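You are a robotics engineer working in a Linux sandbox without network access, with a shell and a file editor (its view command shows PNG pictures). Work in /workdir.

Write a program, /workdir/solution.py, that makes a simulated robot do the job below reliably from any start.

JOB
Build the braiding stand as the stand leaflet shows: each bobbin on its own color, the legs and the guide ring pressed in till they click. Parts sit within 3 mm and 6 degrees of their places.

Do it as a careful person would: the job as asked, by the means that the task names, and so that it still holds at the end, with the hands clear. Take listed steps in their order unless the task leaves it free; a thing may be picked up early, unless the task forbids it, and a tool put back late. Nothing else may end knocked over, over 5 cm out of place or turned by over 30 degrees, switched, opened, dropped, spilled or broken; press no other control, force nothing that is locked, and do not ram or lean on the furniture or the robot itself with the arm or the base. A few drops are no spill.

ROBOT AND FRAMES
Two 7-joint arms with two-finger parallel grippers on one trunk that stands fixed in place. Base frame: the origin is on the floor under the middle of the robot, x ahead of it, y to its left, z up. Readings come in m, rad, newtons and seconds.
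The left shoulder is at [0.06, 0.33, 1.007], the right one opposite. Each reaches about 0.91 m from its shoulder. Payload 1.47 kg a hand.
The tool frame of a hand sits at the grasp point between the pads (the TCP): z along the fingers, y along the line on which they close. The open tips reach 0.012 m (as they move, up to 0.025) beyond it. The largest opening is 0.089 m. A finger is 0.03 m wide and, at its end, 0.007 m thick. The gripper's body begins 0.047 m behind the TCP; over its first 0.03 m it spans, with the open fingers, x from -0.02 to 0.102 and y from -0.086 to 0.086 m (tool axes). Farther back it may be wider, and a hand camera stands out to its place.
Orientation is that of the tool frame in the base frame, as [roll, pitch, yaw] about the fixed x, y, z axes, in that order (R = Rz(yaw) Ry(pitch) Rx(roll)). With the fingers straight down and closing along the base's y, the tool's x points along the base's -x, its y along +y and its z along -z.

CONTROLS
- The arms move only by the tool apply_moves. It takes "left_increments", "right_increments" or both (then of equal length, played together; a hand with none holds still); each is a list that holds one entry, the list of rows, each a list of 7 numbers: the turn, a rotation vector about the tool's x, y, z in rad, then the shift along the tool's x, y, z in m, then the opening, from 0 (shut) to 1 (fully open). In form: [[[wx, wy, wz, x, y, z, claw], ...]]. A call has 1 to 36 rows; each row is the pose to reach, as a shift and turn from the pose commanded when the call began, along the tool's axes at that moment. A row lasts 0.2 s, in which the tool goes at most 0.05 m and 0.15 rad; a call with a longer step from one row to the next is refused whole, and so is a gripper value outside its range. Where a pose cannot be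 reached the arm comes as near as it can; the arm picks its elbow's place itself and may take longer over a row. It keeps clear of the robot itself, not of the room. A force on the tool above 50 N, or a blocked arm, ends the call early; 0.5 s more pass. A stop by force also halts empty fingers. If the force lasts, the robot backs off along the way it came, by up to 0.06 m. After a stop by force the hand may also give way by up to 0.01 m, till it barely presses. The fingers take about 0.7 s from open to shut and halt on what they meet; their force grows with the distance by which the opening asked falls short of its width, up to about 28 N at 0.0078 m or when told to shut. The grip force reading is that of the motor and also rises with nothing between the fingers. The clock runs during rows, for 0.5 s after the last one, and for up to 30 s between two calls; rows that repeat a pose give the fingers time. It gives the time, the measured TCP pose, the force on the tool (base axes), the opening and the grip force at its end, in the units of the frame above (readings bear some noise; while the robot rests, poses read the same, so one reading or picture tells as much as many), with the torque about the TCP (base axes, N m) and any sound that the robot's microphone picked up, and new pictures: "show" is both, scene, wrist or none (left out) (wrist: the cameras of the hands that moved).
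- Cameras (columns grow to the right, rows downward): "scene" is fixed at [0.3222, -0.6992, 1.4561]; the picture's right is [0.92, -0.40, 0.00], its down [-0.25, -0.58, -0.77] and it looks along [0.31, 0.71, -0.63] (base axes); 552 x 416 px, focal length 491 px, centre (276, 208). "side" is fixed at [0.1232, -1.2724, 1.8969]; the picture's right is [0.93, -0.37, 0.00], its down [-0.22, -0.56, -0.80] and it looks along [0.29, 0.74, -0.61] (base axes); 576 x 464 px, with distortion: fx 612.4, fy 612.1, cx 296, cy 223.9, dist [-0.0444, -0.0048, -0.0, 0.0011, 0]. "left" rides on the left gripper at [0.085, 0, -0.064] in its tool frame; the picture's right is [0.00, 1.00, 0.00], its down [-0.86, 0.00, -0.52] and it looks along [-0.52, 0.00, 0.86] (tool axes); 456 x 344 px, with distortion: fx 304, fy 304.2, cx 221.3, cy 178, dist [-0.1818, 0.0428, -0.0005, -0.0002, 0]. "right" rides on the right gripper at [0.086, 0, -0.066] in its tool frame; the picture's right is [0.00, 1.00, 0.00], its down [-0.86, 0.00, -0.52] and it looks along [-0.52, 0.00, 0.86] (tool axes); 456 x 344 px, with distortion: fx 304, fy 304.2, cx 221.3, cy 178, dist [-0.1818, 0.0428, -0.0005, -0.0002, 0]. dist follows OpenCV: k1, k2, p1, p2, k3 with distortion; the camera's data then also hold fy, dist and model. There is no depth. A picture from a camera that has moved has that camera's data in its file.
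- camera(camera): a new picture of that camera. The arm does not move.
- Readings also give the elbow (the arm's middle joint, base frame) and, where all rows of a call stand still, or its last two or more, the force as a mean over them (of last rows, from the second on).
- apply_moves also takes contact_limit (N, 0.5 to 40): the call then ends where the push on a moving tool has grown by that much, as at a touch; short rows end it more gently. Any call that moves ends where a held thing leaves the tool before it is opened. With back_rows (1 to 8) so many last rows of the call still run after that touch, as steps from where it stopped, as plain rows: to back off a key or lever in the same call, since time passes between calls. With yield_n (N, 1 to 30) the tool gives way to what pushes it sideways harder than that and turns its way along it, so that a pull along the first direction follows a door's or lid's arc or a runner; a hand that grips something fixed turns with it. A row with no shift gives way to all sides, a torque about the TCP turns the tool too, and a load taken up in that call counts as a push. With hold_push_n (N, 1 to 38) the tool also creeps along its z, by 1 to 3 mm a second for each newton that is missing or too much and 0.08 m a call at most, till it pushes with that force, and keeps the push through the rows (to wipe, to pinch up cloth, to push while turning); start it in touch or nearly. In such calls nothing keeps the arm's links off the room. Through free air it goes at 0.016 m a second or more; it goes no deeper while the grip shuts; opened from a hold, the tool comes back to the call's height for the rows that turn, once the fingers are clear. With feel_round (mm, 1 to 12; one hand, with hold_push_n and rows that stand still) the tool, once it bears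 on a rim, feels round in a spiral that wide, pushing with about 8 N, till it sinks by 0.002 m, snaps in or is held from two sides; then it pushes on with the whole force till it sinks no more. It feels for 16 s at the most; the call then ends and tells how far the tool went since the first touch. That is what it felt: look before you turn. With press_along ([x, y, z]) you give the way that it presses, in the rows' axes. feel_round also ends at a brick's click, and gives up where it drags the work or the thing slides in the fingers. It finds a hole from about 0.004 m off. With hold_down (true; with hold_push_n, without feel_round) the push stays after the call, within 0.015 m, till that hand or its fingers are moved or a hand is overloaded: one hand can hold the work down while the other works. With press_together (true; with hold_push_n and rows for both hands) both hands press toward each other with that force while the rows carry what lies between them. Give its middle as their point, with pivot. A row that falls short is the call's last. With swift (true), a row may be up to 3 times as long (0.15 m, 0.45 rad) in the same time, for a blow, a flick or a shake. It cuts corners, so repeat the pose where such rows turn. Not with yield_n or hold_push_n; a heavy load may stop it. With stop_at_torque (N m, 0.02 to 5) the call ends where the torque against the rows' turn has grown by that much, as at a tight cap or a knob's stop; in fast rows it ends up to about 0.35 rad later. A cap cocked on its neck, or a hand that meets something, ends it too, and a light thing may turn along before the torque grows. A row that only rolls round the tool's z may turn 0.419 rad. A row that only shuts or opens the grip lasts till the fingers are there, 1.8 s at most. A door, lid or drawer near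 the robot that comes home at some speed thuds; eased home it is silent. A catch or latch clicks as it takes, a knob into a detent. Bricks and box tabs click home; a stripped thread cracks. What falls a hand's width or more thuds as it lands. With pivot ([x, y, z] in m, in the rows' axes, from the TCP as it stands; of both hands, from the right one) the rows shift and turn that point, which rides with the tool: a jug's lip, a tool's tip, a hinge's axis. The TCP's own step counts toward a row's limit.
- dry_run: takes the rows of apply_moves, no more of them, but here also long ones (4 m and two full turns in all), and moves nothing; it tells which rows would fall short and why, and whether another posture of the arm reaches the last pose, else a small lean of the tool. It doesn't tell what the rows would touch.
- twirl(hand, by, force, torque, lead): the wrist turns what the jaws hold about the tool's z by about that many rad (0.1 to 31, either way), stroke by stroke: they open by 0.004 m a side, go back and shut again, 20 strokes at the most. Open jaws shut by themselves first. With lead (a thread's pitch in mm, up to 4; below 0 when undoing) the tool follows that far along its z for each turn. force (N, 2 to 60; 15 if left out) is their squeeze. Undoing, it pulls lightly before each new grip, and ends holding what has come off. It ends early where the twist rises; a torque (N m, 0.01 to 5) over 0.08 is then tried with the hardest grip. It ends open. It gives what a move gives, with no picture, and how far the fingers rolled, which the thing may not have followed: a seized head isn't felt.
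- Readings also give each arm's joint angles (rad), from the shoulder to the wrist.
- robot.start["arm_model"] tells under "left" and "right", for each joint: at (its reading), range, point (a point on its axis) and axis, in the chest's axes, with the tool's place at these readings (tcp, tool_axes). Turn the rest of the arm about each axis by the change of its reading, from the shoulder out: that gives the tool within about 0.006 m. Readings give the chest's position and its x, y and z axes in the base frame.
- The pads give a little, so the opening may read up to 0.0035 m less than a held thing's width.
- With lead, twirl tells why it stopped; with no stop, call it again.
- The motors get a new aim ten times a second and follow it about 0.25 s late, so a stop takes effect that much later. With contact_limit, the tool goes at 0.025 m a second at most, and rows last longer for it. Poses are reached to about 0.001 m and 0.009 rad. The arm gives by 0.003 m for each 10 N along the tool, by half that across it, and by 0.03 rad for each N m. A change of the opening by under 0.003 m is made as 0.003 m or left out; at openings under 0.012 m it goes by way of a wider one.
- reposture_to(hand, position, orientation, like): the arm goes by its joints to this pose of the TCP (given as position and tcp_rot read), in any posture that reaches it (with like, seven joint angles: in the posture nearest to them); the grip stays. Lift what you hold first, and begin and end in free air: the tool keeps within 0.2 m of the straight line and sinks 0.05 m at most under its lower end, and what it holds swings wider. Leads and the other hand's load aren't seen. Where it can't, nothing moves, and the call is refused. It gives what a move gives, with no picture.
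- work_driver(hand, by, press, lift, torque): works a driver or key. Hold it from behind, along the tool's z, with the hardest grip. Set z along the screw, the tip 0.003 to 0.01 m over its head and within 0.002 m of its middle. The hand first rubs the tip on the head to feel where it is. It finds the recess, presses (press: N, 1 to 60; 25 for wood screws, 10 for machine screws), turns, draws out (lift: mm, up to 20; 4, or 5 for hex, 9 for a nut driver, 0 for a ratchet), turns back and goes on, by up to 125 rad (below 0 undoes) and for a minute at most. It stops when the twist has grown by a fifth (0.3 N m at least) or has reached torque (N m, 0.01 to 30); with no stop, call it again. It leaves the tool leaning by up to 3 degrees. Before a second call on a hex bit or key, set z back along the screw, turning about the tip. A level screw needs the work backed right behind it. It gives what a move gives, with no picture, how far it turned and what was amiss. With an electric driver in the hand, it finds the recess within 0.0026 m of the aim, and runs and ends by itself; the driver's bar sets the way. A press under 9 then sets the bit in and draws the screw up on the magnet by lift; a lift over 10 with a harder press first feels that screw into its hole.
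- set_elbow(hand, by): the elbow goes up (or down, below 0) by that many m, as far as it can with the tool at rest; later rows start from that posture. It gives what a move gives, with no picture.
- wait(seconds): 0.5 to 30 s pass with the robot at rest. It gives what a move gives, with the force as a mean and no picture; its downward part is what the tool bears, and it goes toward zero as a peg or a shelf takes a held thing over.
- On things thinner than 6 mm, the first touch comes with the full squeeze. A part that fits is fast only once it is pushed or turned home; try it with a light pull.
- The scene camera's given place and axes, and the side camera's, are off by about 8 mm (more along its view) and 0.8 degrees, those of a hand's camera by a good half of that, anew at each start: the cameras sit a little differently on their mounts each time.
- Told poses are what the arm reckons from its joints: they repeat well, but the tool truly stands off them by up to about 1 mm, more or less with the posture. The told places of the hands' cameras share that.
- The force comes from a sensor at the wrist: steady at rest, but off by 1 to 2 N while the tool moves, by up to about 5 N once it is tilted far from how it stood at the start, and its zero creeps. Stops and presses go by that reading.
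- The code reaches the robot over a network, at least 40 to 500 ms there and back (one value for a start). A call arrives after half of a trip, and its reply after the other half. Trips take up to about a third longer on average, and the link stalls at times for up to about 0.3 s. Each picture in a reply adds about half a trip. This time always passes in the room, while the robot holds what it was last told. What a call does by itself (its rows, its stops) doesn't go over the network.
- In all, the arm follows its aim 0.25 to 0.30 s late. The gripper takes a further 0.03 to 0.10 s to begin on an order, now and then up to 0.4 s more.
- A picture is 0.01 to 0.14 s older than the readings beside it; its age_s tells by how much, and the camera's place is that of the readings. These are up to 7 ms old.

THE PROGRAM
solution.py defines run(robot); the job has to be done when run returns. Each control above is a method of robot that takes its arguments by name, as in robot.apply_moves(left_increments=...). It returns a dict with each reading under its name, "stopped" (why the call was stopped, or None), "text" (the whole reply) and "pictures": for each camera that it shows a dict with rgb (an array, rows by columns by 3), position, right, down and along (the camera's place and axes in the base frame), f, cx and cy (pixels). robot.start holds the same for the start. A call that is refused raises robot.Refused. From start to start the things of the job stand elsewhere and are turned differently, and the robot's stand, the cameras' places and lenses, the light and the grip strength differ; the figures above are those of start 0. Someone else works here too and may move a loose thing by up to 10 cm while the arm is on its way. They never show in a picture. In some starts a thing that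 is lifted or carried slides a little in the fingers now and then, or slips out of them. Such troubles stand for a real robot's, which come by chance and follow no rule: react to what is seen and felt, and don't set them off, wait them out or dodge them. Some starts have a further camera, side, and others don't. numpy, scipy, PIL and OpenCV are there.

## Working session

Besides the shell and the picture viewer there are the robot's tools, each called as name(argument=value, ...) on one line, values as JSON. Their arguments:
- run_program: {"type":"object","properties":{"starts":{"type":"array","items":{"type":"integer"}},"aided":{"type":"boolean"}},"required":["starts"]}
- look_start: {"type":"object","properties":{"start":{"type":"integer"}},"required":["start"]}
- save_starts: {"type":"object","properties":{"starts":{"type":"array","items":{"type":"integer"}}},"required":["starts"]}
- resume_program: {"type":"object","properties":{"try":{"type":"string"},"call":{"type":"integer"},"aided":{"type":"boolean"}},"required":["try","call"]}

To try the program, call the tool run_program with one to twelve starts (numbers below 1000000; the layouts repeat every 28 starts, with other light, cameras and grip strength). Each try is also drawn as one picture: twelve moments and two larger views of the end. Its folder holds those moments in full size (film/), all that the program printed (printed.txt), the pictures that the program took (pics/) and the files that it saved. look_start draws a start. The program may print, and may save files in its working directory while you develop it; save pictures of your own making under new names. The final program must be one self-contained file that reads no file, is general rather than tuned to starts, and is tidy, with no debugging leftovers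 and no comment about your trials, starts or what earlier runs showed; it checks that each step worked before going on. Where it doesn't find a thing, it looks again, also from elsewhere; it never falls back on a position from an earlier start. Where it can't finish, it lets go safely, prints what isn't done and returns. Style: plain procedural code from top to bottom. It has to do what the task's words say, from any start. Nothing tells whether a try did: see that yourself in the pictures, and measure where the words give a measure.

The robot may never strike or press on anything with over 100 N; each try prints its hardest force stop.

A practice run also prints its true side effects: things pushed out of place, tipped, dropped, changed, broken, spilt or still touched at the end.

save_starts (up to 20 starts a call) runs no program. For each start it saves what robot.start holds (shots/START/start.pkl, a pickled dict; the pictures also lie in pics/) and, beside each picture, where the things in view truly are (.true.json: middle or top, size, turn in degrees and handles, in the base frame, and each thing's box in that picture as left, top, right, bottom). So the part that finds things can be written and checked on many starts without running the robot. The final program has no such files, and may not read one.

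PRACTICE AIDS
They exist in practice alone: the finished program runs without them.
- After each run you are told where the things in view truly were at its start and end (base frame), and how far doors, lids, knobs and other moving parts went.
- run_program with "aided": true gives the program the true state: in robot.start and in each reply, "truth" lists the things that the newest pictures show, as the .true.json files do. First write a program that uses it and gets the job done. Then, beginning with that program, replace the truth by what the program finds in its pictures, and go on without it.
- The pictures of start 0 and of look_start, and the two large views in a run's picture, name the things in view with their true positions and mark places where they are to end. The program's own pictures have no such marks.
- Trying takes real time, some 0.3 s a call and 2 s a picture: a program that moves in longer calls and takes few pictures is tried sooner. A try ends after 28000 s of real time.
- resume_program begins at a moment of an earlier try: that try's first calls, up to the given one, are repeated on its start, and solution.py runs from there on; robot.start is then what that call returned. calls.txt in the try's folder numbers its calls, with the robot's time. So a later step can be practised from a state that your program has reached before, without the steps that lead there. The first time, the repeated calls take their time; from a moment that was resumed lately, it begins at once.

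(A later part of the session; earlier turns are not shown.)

```bash
cd /workdir && cat src/p2.py src/p3.py
```

```text
# ---------------------------------------------------------------- pictures

def make_view(picture):
    """A picture with its camera's pose as told and as calibrated."""
    told = pose(picture['position'])
    told[:3, :3] = Rotation.from_matrix(np.array([picture[k] for k in ('right', 'down', 'along')]).T).as_matrix()
    return dict(told=told, camera=told, fingers=[], lens=np.array(picture.get('dist', np.zeros(5)), float),
                focal=np.array([picture['f'], picture.get('fy', picture['f'])]),
                centre=np.array([picture['cx'], picture['cy']]),
                image=cv2.GaussianBlur(np.asarray(picture['rgb'], np.float32), (0, 0), 0.7))


def pixels(view, points):
    """Where points, given in the camera's frame, fall in its picture."""
    depth = np.maximum(points[..., 2], 1e-3)
    x, y = np.clip(points[..., 0] / depth, -1.3, 1.3), np.clip(points[..., 1] / depth, -1.3, 1.3)
    k1, k2, p1, p2, k3 = view['lens']
    r2 = x * x + y * y
    gain = 1 + r2 * (k1 + r2 * (k2 + r2 * k3))
    return np.stack([x * gain + 2 * p1 * x * y + p2 * (r2 + 2 * x * x),
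                     y * gain + 2 * p2 * x * y + p1 * (r2 + 2 * y * y)], -1) * view['focal'] + view['centre']


def project(view, points):
    return pixels(view, moved(inverse(view['camera']), points))


def rays(view, places):
    """The directions, in the base frame, in which the camera sees these pixels."""
    flat = cv2.undistortPoints(((np.array(places) - view['centre']) / view['focal'])[:, None], np.eye(3), view['lens'])
    return np.c_[flat[:, 0], np.ones(len(flat))] @ view['camera'][:3, :3].T


def in_picture(view, places, border=3):
    rows, columns = view['image'].shape[:2]
    return (places > border).all(-1) & (places < (columns - border - 1, rows - border - 1)).all(-1)


def sample(image, places):
    return cv2.remap(image, places.astype(np.float32), None, cv2.INTER_LINEAR, borderMode=cv2.BORDER_REPLICATE)


def circle(x, y, z, radius):
    """Points and tangents of a level circle."""
    angles = np.linspace(0, 2 * np.pi, int(np.clip(radius * 3000, 16, 120)), endpoint=False)
    cos, sin = np.cos(angles), np.sin(angles)
    return np.c_[x + radius * cos, y + radius * sin, z + 0 * cos, -sin, cos, 0 * cos]


def outline(name, eye):
    """Points and tangents of the edges that the base or a part shows to an eye, in its own frame."""
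    if name == 'base':
        return np.vstack([circle(x, y, 0, SPOT_RADIUS) for x, y in SPOTS.values()]
                         + [circle(x, y, 0, 0.0052) for x, y in SOCKETS])
    part, away, edges = PARTS[name], np.hypot(eye[0], eye[1]), []
    for radius, low, high, _ in part['stack']:
        edges += [circle(0, 0, low, radius), circle(0, 0, high, radius)]
        if away > 1.5 * radius and high - low > 0.003:
            for angle in np.arctan2(eye[1], eye[0]) + np.arccos(radius / away) * np.array([-1, 1]):
                edges.append([(radius * np.cos(angle), radius * np.sin(angle), z, 0, 0, 1)
                              for z in np.arange(low + 0.001, high, 0.002)])
    edges = np.vstack(edges)
    edges = [edges[~hidden(part_solids(name, np.eye(4)), edges[:, :3], eye, -0.0001)]]
    near = np.copysign(height_of(name) / 2, eye[2])
    if abs(eye[2]) > abs(near) + 0.2 * away:
        far = -near
        if 'funnel' in part and near > 0:
            edges.append(circle(0, 0, near, part['funnel'][0]))
            near -= part['funnel'][1]
        for x, y, radius in part['bores']:
            edges.append(circle(x, y, near, radius))
            if radius > 0.01:
                bottom = circle(x, y, far, radius)
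                mouth = bottom[:, :2] + (eye - bottom[:, :3])[:, :2] * (near - far) / (eye[2] - far)
                edges.append(bottom[norm(mouth) < radius - 0.001])
    return np.vstack(edges)


def shown_edges(view, name, in_camera, blockers):
    """The edge points in view: in the model's frame, in the picture, and the direction across each."""
    edges, eye = outline(name, inverse(in_camera)[:3, 3]), view['camera'][:3, 3]
    places, points = pixels(view, moved(in_camera, edges[:, :3])), moved(view['camera'] @ in_camera, edges[:, :3])
    seen = (in_picture(view, places) & ~hidden(blockers, points, eye, -0.0003)
            & ~hidden(view['fingers'], points, eye, 0.0008))
    edges, places = edges[seen], places[seen]
    along = unit(pixels(view, moved(in_camera, edges[:, :3] + 1e-4 * edges[:, 3:])) - places)
    return edges[:, :3], places, np.c_[along[:, 1], -along[:, 0]]


def match_edges(view, name, in_camera, blockers, reach):
    """For each edge point that the camera can see: the picture's edge within reach pixels across it."""
    points, places, across = shown_edges(view, name, in_camera, blockers)
    if not len(points):
        return points, places, across, np.zeros(0)
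    along = np.c_[-across[:, 1], across[:, 0]]
    steps = np.arange(-reach - 2, reach + 2.01, 0.25)
    colours = sum(sample(view['image'], (places + side * along)[:, None] + steps[:, None] * across[:, None])
                  for side in (-1, 0, 1)) / 3
    slope, steps = norm(colours[:, 8:] - colours[:, :-8]), steps[4:-4]
    crest = np.zeros_like(slope)
    crest[:, 1:-1] = slope[:, 1:-1] * (slope[:, 1:-1] >= np.maximum(slope[:, 2:], slope[:, :-2]))
    best = (np.sqrt(crest) * np.exp(-0.5 * (steps / reach) ** 2)).argmax(1)
    strength = crest[np.arange(len(best)), best]
    weights = np.maximum(slope - 0.7 * strength[:, None], 0) * (np.abs(steps - steps[best, None]) < 1.1)
    offset = (weights @ steps) / (weights.sum(1) + 1e-9)
    noise = 2.5 + 0.025 * colours.mean((1, 2))
    return points, places + offset[:, None] * across, across, np.clip((strength / noise - 1) / 2, 0, 1)


def align(name, views, in_camera, spread, blockers, reaches, first=0.0):
    """Finds the unknowns for which the model, placed by in_camera(unknowns, view), lies on the pictures' edges.

    spread tells how far each unknown may be expected from 0. Also gives the share of edges met in each view.
    """
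    spread = np.array(spread, float)
    scaled = first / (spread + 1e-12)
    for reach in reaches:
        matches = [match_edges(view, name, in_camera(scaled * spread, view), blockers, reach) for view in views]
        trust = np.concatenate([match[3] for match in matches])

        def misses(values):
            return np.concatenate([((pixels(view, moved(in_camera(values * spread, view), points)) - found)
                                    * across).sum(1) for view, (points, found, across, _) in zip(views, matches)])

        start = misses(scaled)
        slopes = np.array([(misses(scaled + 0.01 * axis) - start) / 0.01 for axis in np.eye(len(spread))]).T
        step = np.zeros(len(spread))
        for _ in range(6):
            weighted = slopes.T * trust / (1 + ((start + slopes @ step) / (0.25 * reach)) ** 2)
            step = -np.linalg.solve(weighted @ slopes + np.eye(len(spread)), weighted @ start + scaled)
        scaled = scaled + step
    met = np.split(trust * np.exp(-0.5 * (misses(scaled) / 0.7) ** 2), np.cumsum([len(m[3]) for m in matches])[:-1])
    return scaled * spread, [share.sum() / max(len(share), 25) for share in met]


def fit(name, frame, views, spread, blockers, reaches=(6, 4, 3, 2, 2)):
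    """Corrects a pose by the pictures; spread is along and about the base's axes."""
    def corrected(change):
        return pose(frame[:3, 3] + change[:3], change[3:]) @ shifted(frame, -frame[:3, 3])

    change, shares = align(name, views, lambda change, view: inverse(view['camera']) @ corrected(change),
                           spread, blockers, reaches)
    return corrected(change), shares


def spot_blobs(view, colour):
    """The larger blobs of a spot's colour, as their pixels."""
    hue, saturation, value = np.moveaxis(cv2.cvtColor(view['image'] / 255, cv2.COLOR_RGB2HSV), -1, 0)
    middle, width, least = {'red': (9, 13, 0.68), 'yellow': (48, 11, 0.6), 'green': (112, 35, 0.3),
                            'blue': (228, 17, 0.4)}[colour]
    mask = (np.abs((hue - middle + 180) % 360 - 180) < width) & (saturation > least) & (value > 0.15)
    count, labels, stats, _ = cv2.connectedComponentsWithStats(mask.astype(np.uint8))
    largest = sorted(range(1, count), key=lambda k: -stats[k, cv2.CC_STAT_AREA])[:5]
    return [np.argwhere(labels == k)[:, ::-1].astype(np.float32) for k in largest if stats[k, cv2.CC_STAT_AREA] > 40]


def spot_base(view):
    """The stand's frame from three or four of the coloured spots in one picture, or None."""
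    seen = {}
    for colour in SPOTS:
        seen[colour] = [None]
        for blob in spot_blobs(view, colour):
            ways = rays(view, cv2.convexHull(blob)[:, 0])
            if len(ways) > 4 and (ways[:, 2] < -0.2).all():
                moments = cv2.moments((ways[:, :2] / -ways[:, 2:] * 1000).astype(np.float32))
                seen[colour].append((complex(moments['m10'], moments['m01']) / (moments['m00'] + 1e-9) / 1000,
                                     np.sqrt(moments['m00'] / np.pi) / 1000))
    best, least = None, 0.012
    for blobs in itertools.product(*seen.values()):
        used = [(complex(*SPOTS[colour]), *blob) for colour, blob in zip(SPOTS, blobs) if blob]
        if len(used) < 3:
            continue
        model, found, radii = np.array(used).T
        (factor, middle), *_ = np.linalg.lstsq(np.c_[model, np.ones(len(model))], found, rcond=None)
        drop = 1 / (abs(factor) + 1e-9)
        error = (np.abs(factor * model + middle - found).max() * drop + 0.004 * (4 - len(used))
                 + np.abs(radii.real * drop - SPOT_RADIUS).mean())
        place = view['camera'][:3, 3] + drop * np.array([middle.real, middle.imag, -1])
        if error < least and 0.55 < place[2] < 0.95:
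            best, least = pose(place, np.angle(factor) * UP), error
    return best


# ---------------------------------------------------------------- finding parts

def visible(view, points, blockers):
    eye = view['camera'][:3, 3]
    return (in_picture(view, project(view, points)) & ~hidden(view['fingers'], points, eye, 0.003)
            & ~hidden(blockers, points, eye))


def board_colour(views, stand):
    """The colour in which a camera sees the lit board."""
    grid = np.mgrid[-1:1:24j, -1:1:48j].reshape(2, -1).T * BOARD_HALF * 0.95 + BOARD_MIDDLE
    points = moved(stand, np.c_[grid, np.full(len(grid), BOARD_Z)])
    points = points[ground_height(stand, points) < points[:, 2] + 0.002]
    colours = np.vstack([sample(view['image'], project(view, points)[None])[0][visible(view, points, [])]
                         for view in views])
    low, high = np.percentile(colours[:, 2], (55, 90))
    return np.median(colours[(colours[:, 2] >= low) & (colours[:, 2] <= high)], 0)


def likeness(view, material):
    """For each pixel, from 0 to 1, how much it looks like a material. Colours are taken against the board's."""
    if material not in view:
        red, green, blue = np.moveaxis(np.log(view['image'] / view['board']['colour'] + 0.06), -1, 0)
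        chroma, hue = np.hypot(red - green, blue - green), np.degrees(np.arctan2(blue - green, red - green))
        if material == 'black':
            size = int(0.06 * view['focal'][0] / (view['camera'][2, 3] - view['board']['height']))
            around = cv2.morphologyEx(green, cv2.MORPH_CLOSE, np.ones((size, size)))
            fits = expit((0.24 - chroma) / 0.03) * expit((around - green - 0.36) / 0.1)
        else:
            low, high, least = HUES[material]
            fits = expit((hue - low) / 2) * expit((high - hue) / 2) * expit((chroma / least - 1) * 8)
        view[material] = fits.astype(np.float32)
    return view[material]


def silhouette(name, frame, eye):
    """Points of a screen through a part's middle, and which piece the eye sees there: -1 is just beside the part."""
    solids, stack = part_solids(name, frame), PARTS[name]['stack']
    size, pitch = np.hypot(radius_of(name), height_of(name) / 2) + 0.005, max(radius_of(name) / 9, 0.0025)
    way = unit(frame[:3, 3] - eye)
    across = unit(np.cross(way, (0.8, 0.6, 0)))
    grid = np.mgrid[-size:size:pitch, -size:size:pitch].reshape(2, -1).T
    points = frame[:3, 3] + grid @ np.array([across, np.cross(way, across)])
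    points = points[hidden(solids, 2 * points - eye, eye, 0.002 + pitch)]
    behind, pieces = 2 * points - eye, np.full(len(points), -1)
    upper_end_shows = bool(way @ frame[:3, 2] < 0)
    for k in range(len(stack))[::1 if upper_end_shows else -1]:
        pieces[hidden([solids[k]], behind, eye)] = k
    for _, _, radius in PARTS[name]['bores'][:1]:
        mouth = stack[-1][2] if upper_end_shows else stack[0][1]
        keep = ~hidden([cylinder(frame, radius, mouth - 1e-4, mouth + 1e-4)], behind, eye)
        points, pieces = points[keep], pieces[keep]
    return points, pieces


def colour_match(name, frame, shifts, views, blockers):
    """For each shift of a part's pose: how well the colours fill its shape and stop at its outline, up to 1."""
    materials = {k: piece[3] for k, piece in enumerate(PARTS[name]['stack']) if piece[3] != 'gloss'}
    sums, counts = np.zeros((2, len(shifts))), np.zeros((2, 1))
    for view in views:
        points, pieces = silhouette(name, frame, view['camera'][:3, 3])
        seen = visible(view, points + radius_of(name) * unit(view['camera'][:3, 3] - points), blockers)
        if not seen.any():
            continue
        places, pieces = project(view, points[seen] + shifts[:, None]), pieces[seen]
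        fits = {material: sample(likeness(view, material), places) for material in set(materials.values())}
        sums[0] += sum(fits[material][:, pieces == k].sum(1) for k, material in materials.items())
        sums[1] += np.max(list(fits.values()), 0)[:, pieces < 0].sum(1)
        counts += [[np.isin(pieces, list(materials)).sum()], [(pieces < 0).sum()]]
    inside, beside = sums / np.maximum(counts, 40)
    return inside - (0.3 if name == 'ring' else 0.8) * beside


def direction_match(name, frame, shifts, views, blockers, blur):
    """For each shift of a part's pose: how well the pictures' edges, blurred by that many m, run along its own."""
    total, count = np.zeros(len(shifts)), 0
    for view in views:
        width = max(0.5, round(2 * blur * view['focal'][0] / norm((frame - view['camera'])[:3, 3])) / 2)
        if width not in view:
            down, right = np.gradient(np.log(view['image'] + 12), axis=(0, 1))
            doubled = np.dstack([(right ** 2 - down ** 2).sum(2), (2 * right * down).sum(2)])
            view[width] = cv2.GaussianBlur(doubled / (norm(doubled)[..., None] + 0.004), (0, 0), width)
        points, _, across = shown_edges(view, name, inverse(view['camera']) @ frame, blockers)
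        if len(points):
            found = sample(view[width], project(view, moved(frame, points) + shifts[:, None]))
            total += (found * np.c_[across[:, 0] ** 2 - across[:, 1] ** 2, 2 * across.prod(1)]).sum((1, 2))
            count += len(points)
    return total / max(count, 60)


def resting_heights(name, frame, places, stand):
    """The height of a part's middle where, turned like that, it rests on what lies under each place."""
    skin = np.vstack([circle(0, 0, z, radius * share)[::2, :3] for radius, low, high, _ in PARTS[name]['stack']
                      for z in np.linspace(low, high, 2 + int((high - low) / 0.015)) for share in (1, 0.6)])
    skin = skin @ frame[:3, :3].T
    return (ground_height(stand, places[:, None] + skin) - skin[:, 2]).max(1)


def attitudes(name, uneven):
    """The ways in which a part may be turned at rest: on an end, on its side, or leaning over an edge."""
    part, long = PARTS[name], height_of(name) > 2 * radius_of(name)
    tilts = [np.pi / 2] * long + ([0.27, 0.55] + [1.1] * long) * uneven
    if name in LEGS:
        tilts = [np.pi / 2] + [np.pi / 2 - 0.15, np.pi / 2 + 0.15] * uneven
    turns = np.linspace(0, 2 * np.pi, 36 if name in LEGS else 12, endpoint=False)
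    frames = [np.eye(4)] + [pose(turn=turn * UP) @ pose(turn=(0, tilt, 0)) for tilt in tilts for turn in turns]
    return frames if part['flips'] or name in LEGS else frames + [frame @ FLIP for frame in frames]


def colour_peaks(name, views, stand, blockers):
    """The places on the table where the views agree on a patch of a part's main colour."""
    stack, pitch = PARTS[name]['stack'][:2], 0.005
    grid = np.moveaxis(np.mgrid[-0.27:0.33:pitch, -0.66:0.66:pitch, 0:1], 0, -1)
    points = moved(stand, grid.reshape(-1, 3))
    points[:, 2] = ground_height(stand, points) + min(radius_of(name), height_of(name) / 2)
    coloured = blockers + [cylinder(stand @ pose((x, y, 0)), SPOT_RADIUS, -0.001, 0) for x, y in SPOTS.values()]
    votes, counts, main = np.zeros((3, len(points)))
    for view in views:
        eye, seen, places = view['camera'][:3, 3], visible(view, points, []), project(view, points)[None]
        fits = np.array([sample(likeness(view, piece[3]), places)[0] for piece in stack])
        lit = np.flatnonzero(seen & (fits.max(0) > 0.05))
        seen[lit] = ~hidden(coloured, 2 * points[lit] - eye, eye, 0.002)
        votes, counts, main = votes + fits.max(0) * seen, counts + seen, np.maximum(main, fits[-1] * seen)
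    votes, main = (votes / (counts + 0.7)).reshape(grid.shape[:2]), main.reshape(grid.shape[:2])
    size = np.sqrt(radius_of(name) * max(radius_of(name), height_of(name) / 2)) / pitch
    votes = gaussian_filter(votes, 0.6 * size) - gaussian_filter(votes, 2 * size)
    votes *= np.minimum(8 * gaussian_filter(main, size), 1)
    peaks = np.flatnonzero((votes == maximum_filter(votes, int(2 * size) + 1)) & (votes > 0.3 * votes.max() + 0.01))
    return points[peaks[np.argsort(-votes.ravel()[peaks])][:5]]


def judge(name, frame, views, blockers, spread):
    """Fits a pose to the pictures' edges. Gives its merit, up to 1, and the fitted pose."""
    scale = max(view['focal'][0] / norm((frame - view['camera'])[:3, 3]) for view in views)
    reaches = np.maximum(np.array([0.0025, 0.002, 0.001, 0.0006]) * scale, 1.5).round(1)
    turns = np.arange(18) * np.pi / 36 if name == 'top' else [0]
    fits = [fit(name, frame @ pose(turn=turn * UP), views, spread, blockers, reaches) for turn in turns]
    frame, shares = max(fits, key=lambda result: sum(result[1]))
    here = name, frame, np.zeros((1, 3)), views, blockers
    return (np.mean(shares) + direction_match(*here, 0)[0] + colour_match(*here)[0]) / 3, frame


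def views_of(place, views, blockers):
    """The views that show a place, nearest first."""
    showing = [view for view in views if visible(view, place + [[0, 0, 0.012]], blockers)[0]]
    return sorted(showing, key=lambda view: norm(view['camera'][:3, 3] - place))


def search_near(name, place, views, stand, blockers):
    """The best pose for a part that rests near a place, and its merit."""
    views = views_of(place, views, blockers)
    if not views:
        return 0.0, None
    window = max(0.015, 0.35 * height_of(name))
    places = place + np.mgrid[-window:window + 1e-4:0.003, -window:window + 1e-4:0.003, 0:1].reshape(3, -1).T
    uneven = bool(np.ptp(ground_height(stand, place + circle(0, 0, 0, window + radius_of(name))[:, :3])) > 0.003)
    guesses = []
    for frame in attitudes(name, uneven):
        places[:, 2] = resting_heights(name, frame, places, stand)
        middle = places[len(places) // 2]
        around = name, shifted(frame, middle), places - middle, views[:3], blockers
        scores = colour_match(*around) + 2 * direction_match(*around, 0.0012)
        guesses.append((scores.max(), shifted(frame, places[scores.argmax()])))
    results = []
    for _, frame in guesses[:1] + sorted(guesses[1:], key=lambda guess: -guess[0])[:5]:
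        upright = frame[2, 2]
        lean = 0.004 if abs(upright) == 1 else 0.15 if uneven else 0.03
        merit, frame = judge(name, frame, views, blockers, (0.003, 0.003, 0.0015, lean, lean, 0.15))
        if abs(upright) == 1 or abs(frame[2, 2]) < 0.99 or name == 'top':
            results.append((merit - 0.02 * (upright < 1) - 0.06 * (upright < -0.5), frame))
    return max(results, key=lambda result: result[0])


def find_parts(names, views, stand, known):
    """Searches the whole table for these parts; the best matches claim their places first."""
    blockers = [solid for name, frame in known.items() for solid in part_solids(name, frame)]
    matches = [(*search_near(name, place, views, stand, blockers), name)
               for name in names for place in colour_peaks(name, views, stand, blockers)]
    found = {}
    for merit, frame, name in sorted(matches, key=lambda match: -match[0]):
        if merit > LEAST_MERIT and name not in found and distance_to(blockers, frame[:3, 3]) > 0.005:
            found[name] = frame
            blockers = blockers + part_solids(name, frame)
    return found
```

```bash
cd /workdir && cat src/p4.py src/p5.py
```

```text
# ---------------------------------------------------------------- the arm

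def wrist_of(job, hand, tools):
    """The middle of the wrist; its last joints are offset from the tool's axis toward the shoulder."""
    axis = tools[..., :3, 2]
    flange = tools[..., :3, 3] - HAND[2] * axis
    return flange - HAND[0] * unit(np.cross(np.cross(axis, job['shoulder'][hand] - flange), axis))


def reach_left(job, hand, tools):
    return REACH - norm(wrist_of(job, hand, tools) - job['shoulder'][hand])


def within_reach(job, hand, tools, spare=0.0):
    """The poses drawn level toward the shoulder, as far as the arm needs."""
    for _ in range(3):
        back = unit((job['shoulder'][hand] - wrist_of(job, hand, tools)) * (1, 1, 0))
        tools = shifted(tools, back * np.maximum(spare - reach_left(job, hand, tools), 0)[..., None])
    return tools


def tool_at(job, hand, joints):
    """The tool's pose at these joint angles, which count as the right arm's do."""
    frame = pose(job['shoulder'][hand])
    for k, angle in enumerate(joints):
        link = {3: UPPER_ARM, 4: FOREARM, 6: HAND}.get(k, (0, 0, 0))
        frame = frame @ pose(link, (0, angle, 0) if k % 2 else (0, 0, angle))
    return frame @ pose(turn=np.pi * UP)


def link_lean(link, other, span):
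    """The angle between a link's axis and the line from shoulder to wrist, where that is span long."""
    cosine = (norm(link) ** 2 + span ** 2 - norm(other) ** 2) / (2 * norm(link) * span)
    return np.arccos(np.clip(cosine, -1, 1)) + abs(np.arctan2(link[0], link[2]))


def posture_for(job, hand, tools):
    """The joint angles for these poses, with the elbow straight above the line from shoulder to wrist."""
    axis, wrist = tools[..., :3, 2], wrist_of(job, hand, tools)
    for _ in range(4):
        arm = wrist - job['shoulder'][hand]
        outward, slope = unit(arm * (1, 1, 0)), np.arccos(unit(arm)[..., 2])
        forearm = slope + link_lean(FOREARM, UPPER_ARM, norm(arm))
        along = outward * np.sin(forearm)[..., None] + UP * np.cos(forearm)[..., None]
        wrist = tools[..., :3, 3] - HAND[2] * axis + HAND[0] * unit(np.cross(np.cross(axis, along), axis))
    upper_arm, side = slope - link_lean(UPPER_ARM, FOREARM, norm(arm)), np.cross(UP, outward)
    turn = np.stack([np.cross(side, along), side, along], -2) @ tools[..., :3, :3]
    return np.stack([np.arctan2(arm[..., 1], arm[..., 0]), upper_arm, 0 * slope, forearm - upper_arm,
                     np.arctan2(turn[..., 1, 2], turn[..., 0, 2]), np.arccos(np.clip(turn[..., 2, 2], -1, 1)),
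                     np.arctan2(-turn[..., 2, 1], turn[..., 2, 0])], -1)


# ---------------------------------------------------------------- moving

def measured(job, hand):
    reading = job['reading']
    frame = pose(reading[hand + '_position'])
    frame[:3, :3] = Rotation.from_euler('xyz', reading[hand + '_tcp_rot']).as_matrix()
    return frame


def opening_of(job, hand):
    return job['reading'][hand + '_opening']


def joints_of(job, hand):
    return job['signs'][hand] * job['reading'][hand + '_joint angles']


def force_on(job, hand):
    reading = job['reading']
    return np.array(reading.get(hand + '_mean force', reading[hand + '_contact_force']), float)


def rows_for(job, hand, poses):
    steps = [inverse(job['aim'][hand]) @ frame for frame in poses]
    claw = float(np.clip(job['claw'][hand] / FULL_OPENING, 0, 1))
    return {hand + '_increments': [[[*turn_of(step).tolist(), *step[:3, 3].tolist(), claw] for step in steps]]}


def send(job, hand, poses, loaded=False, **options):
    """Plays poses as rows and keeps track of the commanded pose. Gives the reason for a stop, or None."""
    reading = job['reading'] = job['robot'].apply_moves(**rows_for(job, hand, poses), **options)
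    job['clicks'] += any(word in str(reading.get('heard')) for word in ('snap', 'click'))
    lag = inverse(poses[-1]) @ measured(job, hand)
    if reading['stopped'] or (not loaded and (norm(lag[:3, 3]) > 0.0025 or norm(turn_of(lag)) > 0.015)):
        job['aim'][hand] = measured(job, hand)
    else:
        share = 0.0 if loaded else 0.25
        job['aim'][hand] = poses[-1] @ pose(share * lag[:3, 3], share * turn_of(lag))
    return reading['stopped']


def obstacles(job, hand, without=()):
    """All that the hand must keep clear of. The leaflet is a slope that rises behind the board and the parts."""
    stand = job['stand']
    foot = max([0.155] + [(inverse(stand) @ frame)[0, 3] + 0.028 for frame in job['parts'].values()])
    other = parking_pose(HANDS[hand == 'left'])[:3, 3]
    solids = fixture_solids(stand) + [
        cylinder(pose(other), 0.11, -0.04, 0.5),
        box(stand @ pose((0.25, 0, TABLE_Z - 0.1)), (0.5, 1, 0.1)),
        box(stand @ pose((0, WALL_Y + 0.1, 0)), (1, 0.1, 1)),
        box(stand @ pose((foot, 0, TABLE_Z), (0, 0.52, 0)) @ pose((0.1, 0, 0.12)), (0.1, 1, 0.22))]
    return solids + [cylinder(frame, radius_of(name), -height_of(name) / 2, height_of(name) / 2)
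                     for name, frame in job['parts'].items() if name not in without]


def held_balls(name, grasp):
    """Balls that cover a held part, in the tool's frame; grasp is the part's pose in that frame."""
    radius, half = radius_of(name), height_of(name) / 2
    size = min(radius, half)
    rim = circle(0, 0, 0, radius - size)[::2, :2] if radius > size else np.zeros((1, 2))
    points = [(x, y, z) for x, y in rim for z in np.linspace(size - half, half - size, int(half / size + 0.9))]
    return np.c_[moved(grasp, points), np.full(len(points), size)]


def gaps(job, hand, tools, balls, solids):
    """For each pose, the free space around each ball and around the wrist."""
    points = np.concatenate([moved(tools, balls[:, :3]), wrist_of(job, hand, tools)[..., None, :]], -2)
    return distance_to(solids, points) - np.append(balls[:, 3], 0.075)


def between(start, end, pace=0.04):
    """Poses on the straight way from one pose to another."""
    way = inverse(start) @ end
    count = int(max(norm(way[:3, 3]) / pace, norm(turn_of(way)) / 0.14)) + 1
    return [start @ pose(share * way[:3, 3], share * turn_of(way)) for share in np.arange(1, count + 1) / count]


def move(job, hand, end):
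    """Goes straight to a pose through free air."""
    for _ in range(5):
        poses = between(job['aim'][hand], end)
        stop = send(job, hand, poses[:20])
        if stop:
            raise Setback(stop)
        lag = inverse(end) @ measured(job, hand)
        if norm(lag[:3, 3]) < 0.003 and norm(turn_of(lag)) < 0.02:
            return
    raise Setback('the %s arm fell short of a pose' % hand)


def reposture(job, hand, tool, joints):
    """Goes by the joints to a pose, in the posture nearest to those angles. Tells whether the arm could."""
    try:
        job['reading'] = job['robot'].reposture_to(
            hand=hand, position=tool[:3, 3].tolist(), like=(job['signs'][hand] * joints).tolist(),
            orientation=Rotation.from_matrix(tool[:3, :3]).as_euler('xyz').tolist())
    except job['robot'].Refused:
        return False
    job['aim'][hand] = measured(job, hand)
    if job['reading']['stopped']:
        raise Setback(job['reading']['stopped'])
    return True


def swing(job, hand, end):
    """Turns all joints evenly to a pose, which keeps the elbow up and the wrist off its limits."""
    first, last = joints_of(job, hand), posture_for(job, hand, end)
    count = int(np.abs((last - first) / (1, 1.3, 1, 1.3, 1.3, 1, 2.5)).max()) + 1
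    for number, joints in enumerate(np.linspace(first, last, count + 1)[1:], 1):
        tool = end if number == count else tool_at(job, hand, joints)
        if not reposture(job, hand, tool, joints):
            move(job, hand, tool)


def route_cost(job, hand, corners, balls, solids):
    """What speaks against rising from the first corner to the second, swinging to the third and sinking to the last."""
    postures = posture_for(job, hand, corners)
    first, last = postures[1] + joints_of(job, hand) - postures[0], postures[2]
    swung = [tool_at(job, hand, joints) for joints in np.linspace(first, last, int(norm(last - first) / 0.06) + 2)]
    straight = [corners[0], *between(*corners[:2], 0.012), corners[2], *between(*corners[2:], 0.012)]
    close, wide = (gaps(job, hand, np.array(poses), balls, solids).min(1) for poses in (straight, swung))
    if close.min() < min(0.004, close[0] - 0.002, close[-1] - 0.002) or wide.min() < 0.008:
        return np.inf
    return np.exp(-close / 0.006).sum() + np.exp((0.014 - wide) / 0.006).sum()


def travel(job, hand, goal):
    """Goes up, across and down to a pose, no higher than it takes to stay well clear of everything."""
    start, (name, grasp) = job['aim'][hand], job['held'] or (None, None)
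    way = inverse(start) @ goal
    if norm(way[:3, 3]) > 0.012 or norm(turn_of(way)) > 0.1:
        balls = hand_balls(opening_of(job, hand))
        balls = np.vstack([balls, held_balls(name, grasp)]) if name else balls
        solids, least, best = obstacles(job, hand, [name]), np.inf, None
        for lift, spare in itertools.product(np.arange(0, 0.27, 0.03), (0.002, 0.04, 0.09)):
            height, cost = max(start[2, 3], goal[2, 3]) + lift, 12 * lift + 5 * spare
            above = [within_reach(job, hand, shifted(end, (height - end[2, 3]) * UP), spare) for end in (start, goal)]
            if cost < least:
                cost += route_cost(job, hand, np.array([start, *above, goal]), balls, solids)
            if cost < least:
                least, best = cost, above
        if best is None:
            raise Setback('no free way for the %s hand' % hand)
        if norm((best[0] - start)[:3, 3]) > 0.004:
            move(job, hand, best[0])
        swing(job, hand, best[1])
    move(job, hand, goal)


def set_fingers(job, hand, opening):
    job['claw'][hand] = opening
    send(job, hand, [job['aim'][hand]], loaded=True)


def photograph(job, hand):
    view = make_view(job['robot'].camera(camera=hand)['pictures'][hand])
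    view.update(camera=view['told'] @ job['mount'][hand], board=job['board'][hand],
                fingers=finger_solids(measured(job, hand), opening_of(job, hand)))
    return view


# ---------------------------------------------------------------- looking around

def parking_pose(hand):
    return shifted(hand_pose(0, 0.2), (0.38, 0.31 if hand == 'left' else -0.38, 1.09))


def unfold(job):
    """Takes the arms into the resting posture: elbow up, wrist in the middle of its range."""
    waiting = list(HANDS)
    for hand in HANDS * 2:
        if hand in waiting and reposture(job, hand, parking_pose(hand), posture_for(job, hand, parking_pose(hand))):
            waiting.remove(hand)
    for hand in waiting:
        swing(job, hand, parking_pose(hand))


def gaze(job, hand, target, heading, tilt, distance):
    """The tool's pose with which its camera looks at a point from that far, or the nearest in reach."""
    tool = hand_pose(heading, tilt)
    lens = np.array([0.085, 0, -0.064]) + distance * np.array([-0.516, 0, 0.857])
    return within_reach(job, hand, shifted(tool, target - tool[:3, :3] @ lens), 0.01)


def set_stand(job, stand):
    """Takes a better estimate of the stand's frame; all that was placed against the former one goes along."""
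    change = stand @ inverse(job['stand'])
    job['parts'] = {name: change @ frame for name, frame in job['parts'].items()}
    for view in job['views']:
        view['camera'] = change @ view['camera']
    job['stand'] = job['stands'][job['hand']] = stand


def use_hand(job, hand):
    """Parks the other hand, so that this one has the table to itself, and takes up this hand's reckoning."""
    if hand != job['hand']:
        travel(job, job['hand'], parking_pose(job['hand']))
        job['hand'] = hand
        set_stand(job, job['stands'][hand])


def find_base(job):
    """A first estimate of the stand's frame, from the start's pictures or else from a sweep over the table."""
    pictures = job['robot'].start['pictures']
    views = [make_view(pictures[camera]) for camera in HANDS if camera in pictures]
    sweep = [(hand, x, side * y) for x, y in ((0.62, 0.0), (0.6, 0.25), (0.8, 0.1), (0.45, 0.1))
             for hand, side in zip(HANDS, (1, -1))]
    while True:
        for view in views:
            stand = spot_base(view)
            if stand is not None:
                return stand
        if not sweep:
            raise Setback('the base was not found')
        hand, x, y = sweep.pop(0)
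        swing(job, hand, gaze(job, hand, np.array([x, y, 0.76]), 0, 0.5, 0.42))
        views = [photograph(job, hand)]
        swing(job, hand, parking_pose(hand))


def survey_poses(job, hand):
    """Views that together cover this hand's half of the table; the last three circle the base.

    Once a part has been searched for in vain, further ones take in the table's outskirts.
    """
    side = 1 if hand == 'left' else -1
    away = job['stand'][:3, 3] - job['shoulder'][hand]
    outward = np.arctan2(away[1], away[0])
    views = [(-0.09, 0.31, 0, 0.42, 0.40), (-0.04, 0.29, side * 1.4, 0.15, 0.34), (0.07, 0.27, 0, 0.62, 0.38),
             (-0.10, 0.08, 0, 0.42, 0.37),
             (0, 0, outward + side * 1.1, 0.25, 0.29), (0.04, 0, outward, 0.55, 0.31),
             (0, 0, outward - side * 0.9, 0.25, 0.29)]
    if job['searches']:
        tilt = 0.2 * job['searches']
        views = [(-0.12, 0.52, side * 1.4, tilt + 0.2, 0.36), (0.08, 0.52, side * 0.7, tilt + 0.4, 0.38),
                 (0.17, 0.3, side * 0.3, tilt + 0.5, 0.36), (0.17, 0.1, 0, tilt + 0.5, 0.38),
                 (-0.14, 0.15, -side * 1.2, tilt - 0.2, 0.3)] + views
    return [gaze(job, hand, job['stand'][:3, 3] + (x, side * y, -0.015), *rest) for x, y, *rest in views]


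def survey(job, hand):
    use_hand(job, hand)
    views = []
    for tool in survey_poses(job, hand):
        try:
            travel(job, hand, tool)
        except Setback as setback:
            print('a view was left out:', setback)
        views.append(photograph(job, hand))
    return views


def calibrate(job, hand, views):
    """Finds how this hand's camera sits on its mount, and where the base is, from views all round the base."""
    spotted = [(view, spot_base(view)) for view in views]
    spotted = [(view, stand) for view, stand in spotted if stand is not None]
    if len(spotted) < 2:
        raise Setback('the %s camera did not see the base often enough' % hand)
    stand = pose(np.median([stand[:3, 3] for _, stand in spotted], 0), turn_of(spotted[0][1])[2] * UP)

    def in_camera(change, view):
        return inverse(view['told'] @ pose(change[:3], change[3:6])) @ stand @ pose(change[6:9], change[9] * UP)

    spread = [0.004] * 3 + [0.008] * 3 + [0.01] * 3 + [0.02]
    change, shares = align('base', [view for view, _ in spotted], in_camera, spread, [], (12, 8, 5, 3, 2, 2))
    if np.median(shares) < 0.5:
        raise Setback('the %s camera could not be calibrated' % hand)
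    job['mount'][hand] = pose(change[:3], change[3:6])
    for view in views:
        view['camera'] = view['told'] @ job['mount'][hand]
    return stand @ pose(change[6:9], change[9] * UP)


def blockers_of(job, without=()):
    """What may hide a part from a camera: the base, the rack and the other parts."""
    return fixture_solids(job['stand'])[1:3] + [solid for name, frame in job['parts'].items() if name not in without
                                                for solid in part_solids(name, frame)]


def refit_stand(job, views, blockers, spread):
    """Corrects the stand's frame by the spots and sockets in view. Tells whether they matched."""
    stand, shares = fit('base', job['stand'], views, (spread, spread, spread / 3, 0, 0, 3 * spread), blockers)
    if max(shares) > 0.45:
        set_stand(job, stand)
    return max(shares) > 0.45


def take_stock(job):
    """Looks the table over with both hands and finds every part that is not yet built in."""
    job['views'] = []
    for hand in sorted(HANDS, key=lambda hand: hand != job['hand']):
        views = survey(job, hand)
        if not job['board'][hand] or not refit_stand(job, views[-3:], blockers_of(job)[2:], 0.005):
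            set_stand(job, calibrate(job, hand, views))
        job['board'][hand].update(colour=board_colour(views, job['stand']), height=job['stand'][2, 3] + BOARD_Z)
        job['views'] += views
    for name in [name for name in job['parts'] if name not in job['done']]:
        blockers, place = blockers_of(job, [name]), job['parts'][name][:3, 3]
        views = views_of(place, job['views'], blockers)
        if views and (name in LEGS + ['top'] or norm(place - seat_of(job, name)[:3, 3]) < 0.006):
            merit, job['parts'][name] = judge(name, job['parts'][name], views, blockers, STANDING)
            if merit > LEAST_MERIT:
                continue
        del job['parts'][name]
    missing = [name for name in SEATS if name not in job['parts']]
    job['parts'].update(find_parts(missing, job['views'], job['stand'], job['parts']))


def new_job(robot):
    """The state of the work: what the robot was last told, what it knows of the table, and what is done."""
    job = {'robot': robot, 'reading': robot.start, 'hand': 'left', 'held': None, 'way out': None, 'clicks': 0,
           'searches': 0, 'parts': {}, 'views': [], 'done': [], 'doubts': [], 'failed': [],
           'aim': {}, 'claw': {}, 'mount': {}, 'board': {}, 'shoulder': {}, 'signs': {}}
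    for hand in HANDS:
        model = robot.start['arm_model'][hand]
        job['aim'][hand], job['claw'][hand] = measured(job, hand), FULL_OPENING
        job['mount'][hand], job['board'][hand] = np.eye(4), {}
        job['shoulder'][hand] = np.add(robot.start['chest position'], model['point'][0])
        job['signs'][hand] = np.resize([np.sign(model['axis'][0][2]), 1], 7)
    return job


def get_ready(job):
    """Brings the arms into their working posture and finds the base; the rack and the rails go with it."""
    unfold(job)
    job['stand'] = find_base(job)
    job['stands'] = {hand: job['stand'] for hand in HANDS}
    job['parts'] = {name: job['stand'] @ pose(place) for name, place in zip(LEGS + ['top'], RACK_PLACES + [TOP_PLACE])}
```

```bash
cd /workdir && cat src/p6.py
```

```text
# ---------------------------------------------------------------- planning

def spins():
    """Turns about a part's axis, in steps of 5 degrees."""
    return np.array([pose(turn=angle * UP) for angle in np.radians(np.arange(0, 360, 5))])


def standoff(job, hand, tools):
    """The poses from which the hand comes to these, and to which it draws back."""
    return within_reach(job, hand, tools @ pose((0, 0, -STANDOFF)), 0.003)


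def grasps_for(name):
    """The ways to hold a part, as poses of the tool in the part's frame, and the cost of each for a poor hold."""
    part, tools, costs = PARTS[name], [], []
    tip, (side, height) = tip_reach(part['width']), part['grip']
    line = [(0, 0, z) for radius, low, high, _ in part['stack'] if 2 * radius > part['width'] - 0.003
            for z in np.arange(low + 0.0005, high, 0.001)]
    ways = ([(0, 0, side), (0, 0, -side)] if side else
            itertools.product(np.radians(np.arange(-90, 91, 10)), (-0.007, 0, 0.007), [0]))
    for (lean, shift, side), depth in itertools.product(ways, (0.001, 0.003, 0.0045, 0.008, 0.012, 0.0155)):
        tool = pose((0, side, height)) @ hand_pose(0, lean) @ pose((shift, 0, depth - tip))
        across, _, along = moved(inverse(tool), line).T
        covered = ((np.abs(across) < 0.0125) & (along < tip - 0.002) & (along > tip - 0.035)).sum()
        if covered > 3 and (lean or not shift):
            tools.append(tool)
            costs.append(6 / covered + 25 * abs(shift) + depth)
    return np.array(tools), np.array(costs)


def pose_costs(job, hand, tools, name, frame, width, rise):
    """What speaks against each pose for taking or leaving a part that is at frame; inf rules a pose out.

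    The open hand comes and goes along its fingers; closed to the width, it rises or sinks by rise.
    """
    shape, tools = tools.shape[:-2], tools.reshape(-1, 4, 4)
    raised, back = shifted(tools, rise * UP), standoff(job, hand, tools)
    halfway = (tools + back) / 2
    tilt, across = np.arccos(np.clip(-tools[:, 2, 2], -1, 1)), np.abs(tools[:, 1, 3] - job['shoulder'][hand][1])
    spare = np.min([reach_left(job, hand, poses) for poses in (tools, raised)], 0)
    joints = np.abs(posture_for(job, hand, np.array([tools, back])))
    (fold, roll, _, turn), bend = joints.max(0).T[3:], joints.min(0)[:, 5]
    costs = (tilt ** 2 + 0.02 * turn ** 2 + 0.5 * (turn / 2.6) ** 6 + 0.7 * np.exp(-spare / 0.015)
             + 0.7 * expit((0.35 - bend) / 0.05) + expit((across - 0.52) / 0.02))
    costs[(tilt > 1.1) | (spare < 0.002) | (fold > 2.9) | (roll > 2) | (bend < 0.25) | (turn > 2.8)] = np.inf
    solids = obstacles(job, hand, [name])
    upright = solids[len(FIXTURES):]
    own = [] if name == 'top' else part_solids(name, frame)
    for poses, opening, things, scale in (
            (tools, width, solids, 0.0015), (tools, width + ROOM, solids, 0.0015), (tools, width + ROOM, upright, 0.003),
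            (halfway, width + ROOM, solids + own, 0.003), (back, width + ROOM, solids + own, 0.005),
            (raised, width, solids, 0.005)):
        live = np.flatnonzero(np.isfinite(costs))
        free = gaps(job, hand, poses[live], hand_balls(opening), things).min(1)
        costs[live] += np.where(free < 0.001, np.inf, np.exp(-np.maximum(free, 0) / scale))
    return costs.reshape(shape)


def plan(job, hand, name, target):
    """The best way for a hand to bring a part to a target.

    Gives its cost, the part's pose and the tool's as it is taken, and the part's pose as it is left.
    """
    part, step = PARTS[name], 18 if name == 'top' else 1
    grasps, hold = grasps_for(name)
    tools, best = spins()[:, None] @ grasps, (np.inf, None, None, None)
    rests = {300 * slack: shifted(target, (part.get('proud', 0) + slack) * UP) for slack in (0, part.get('slack', 0))}
    places = np.min([pose_costs(job, hand, rest @ tools, name, rest, part['width'], part['entry'] + HOVER) + cost
                     for cost, rest in rests.items()], 0).reshape(-1, step, len(grasps))
    for frame in [job['parts'][name]] + [job['parts'][name] @ FLIP] * part['flips']:
        wrist_turns = 3 - np.einsum('...ij,ij', (frame @ tools)[..., :3, :3], job['aim'][hand][:3, :3])
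        costs = (pose_costs(job, hand, frame @ tools, name, frame, part['width'], 0.03) + 0.04 * wrist_turns
                 + hold + np.tile(places.min(0), (len(places), 1)))
        for failed in job['failed']:
            costs += 1.5 * np.exp(-(((frame @ tools - failed) * (3, 3, 3, 70)) ** 2).sum((-1, -2)))
        spin, grasp = np.unravel_index(costs.argmin(), costs.shape)
        if costs[spin, grasp] < best[0]:
            turn = places[:, spin % step, grasp].argmin() * step + spin % step - spin
            best = costs[spin, grasp], frame, frame @ tools[spin, grasp], target @ spins()[turn]
    return best


def seat_of(job, name):
    return job['stand'] @ pose(SEATS[name])


def free_patch(job, name):
    """A place on the board with room for a part and the fingers, as near to both hands as can be."""
    size = max(radius_of(name), height_of(name) / 2)
    grid = np.mgrid[-1:1:28j, -1:1:56j].reshape(2, -1).T * (BOARD_HALF - 0.03) + BOARD_MIDDLE
    points = moved(job['stand'], np.c_[grid, np.full(len(grid), BOARD_Z + 0.01)])
    others = [solid for other, frame in job['parts'].items() if other != name for solid in part_solids(other, frame)]
    room = distance_to(fixture_solids(job['stand'])[1:] + others, points) - size
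    far = np.max([norm(points - job['shoulder'][hand]) for hand in HANDS], 0)
    return points[np.argmin(far + np.exp(-room / 0.015))]


def resting_pose(job, name, frame, place):
    """A part's pose where, turned like frame, it rests at a place."""
    frame = shifted(frame, -frame[:3, 3])
    return shifted(frame, (*place[:2], resting_heights(name, frame, place[None], job['stand'])[0]))


def choose(job, name):
    """The hand for a part and where it is to bring it: its seat, or else first a free patch, for a better grasp.

    On that patch the part is left upright, or leaning so little that it rights itself, or lying toward the arm.
    """
    options = [(plan(job, hand, name, seat_of(job, name))[0], hand, None) for hand in HANDS]
    if min(option[0] for option in options) > 5:
        place = free_patch(job, name)
        tilts = {0: 3, 0.25: 3.3, -0.25: 3.3, 0.5: 4, -0.5: 4, np.pi / 2: 6} if name in BOBBINS else {0: 3}
        for hand, (tilt, cost) in itertools.product(HANDS, ({np.pi / 2: 3} if name in LEGS else tilts).items()):
            away = place - job['shoulder'][hand]
            turned = pose(turn=np.arctan2(away[1], away[0]) * UP) @ pose(turn=(0, tilt, 0))
            target = resting_pose(job, name, turned, place)
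            options.append((plan(job, hand, name, target)[0] + cost, hand, target))
    cost, hand, target = min(options, key=lambda option: option[0])
    if cost == np.inf:
        raise Setback('no grasp was found')
    return hand, target
```

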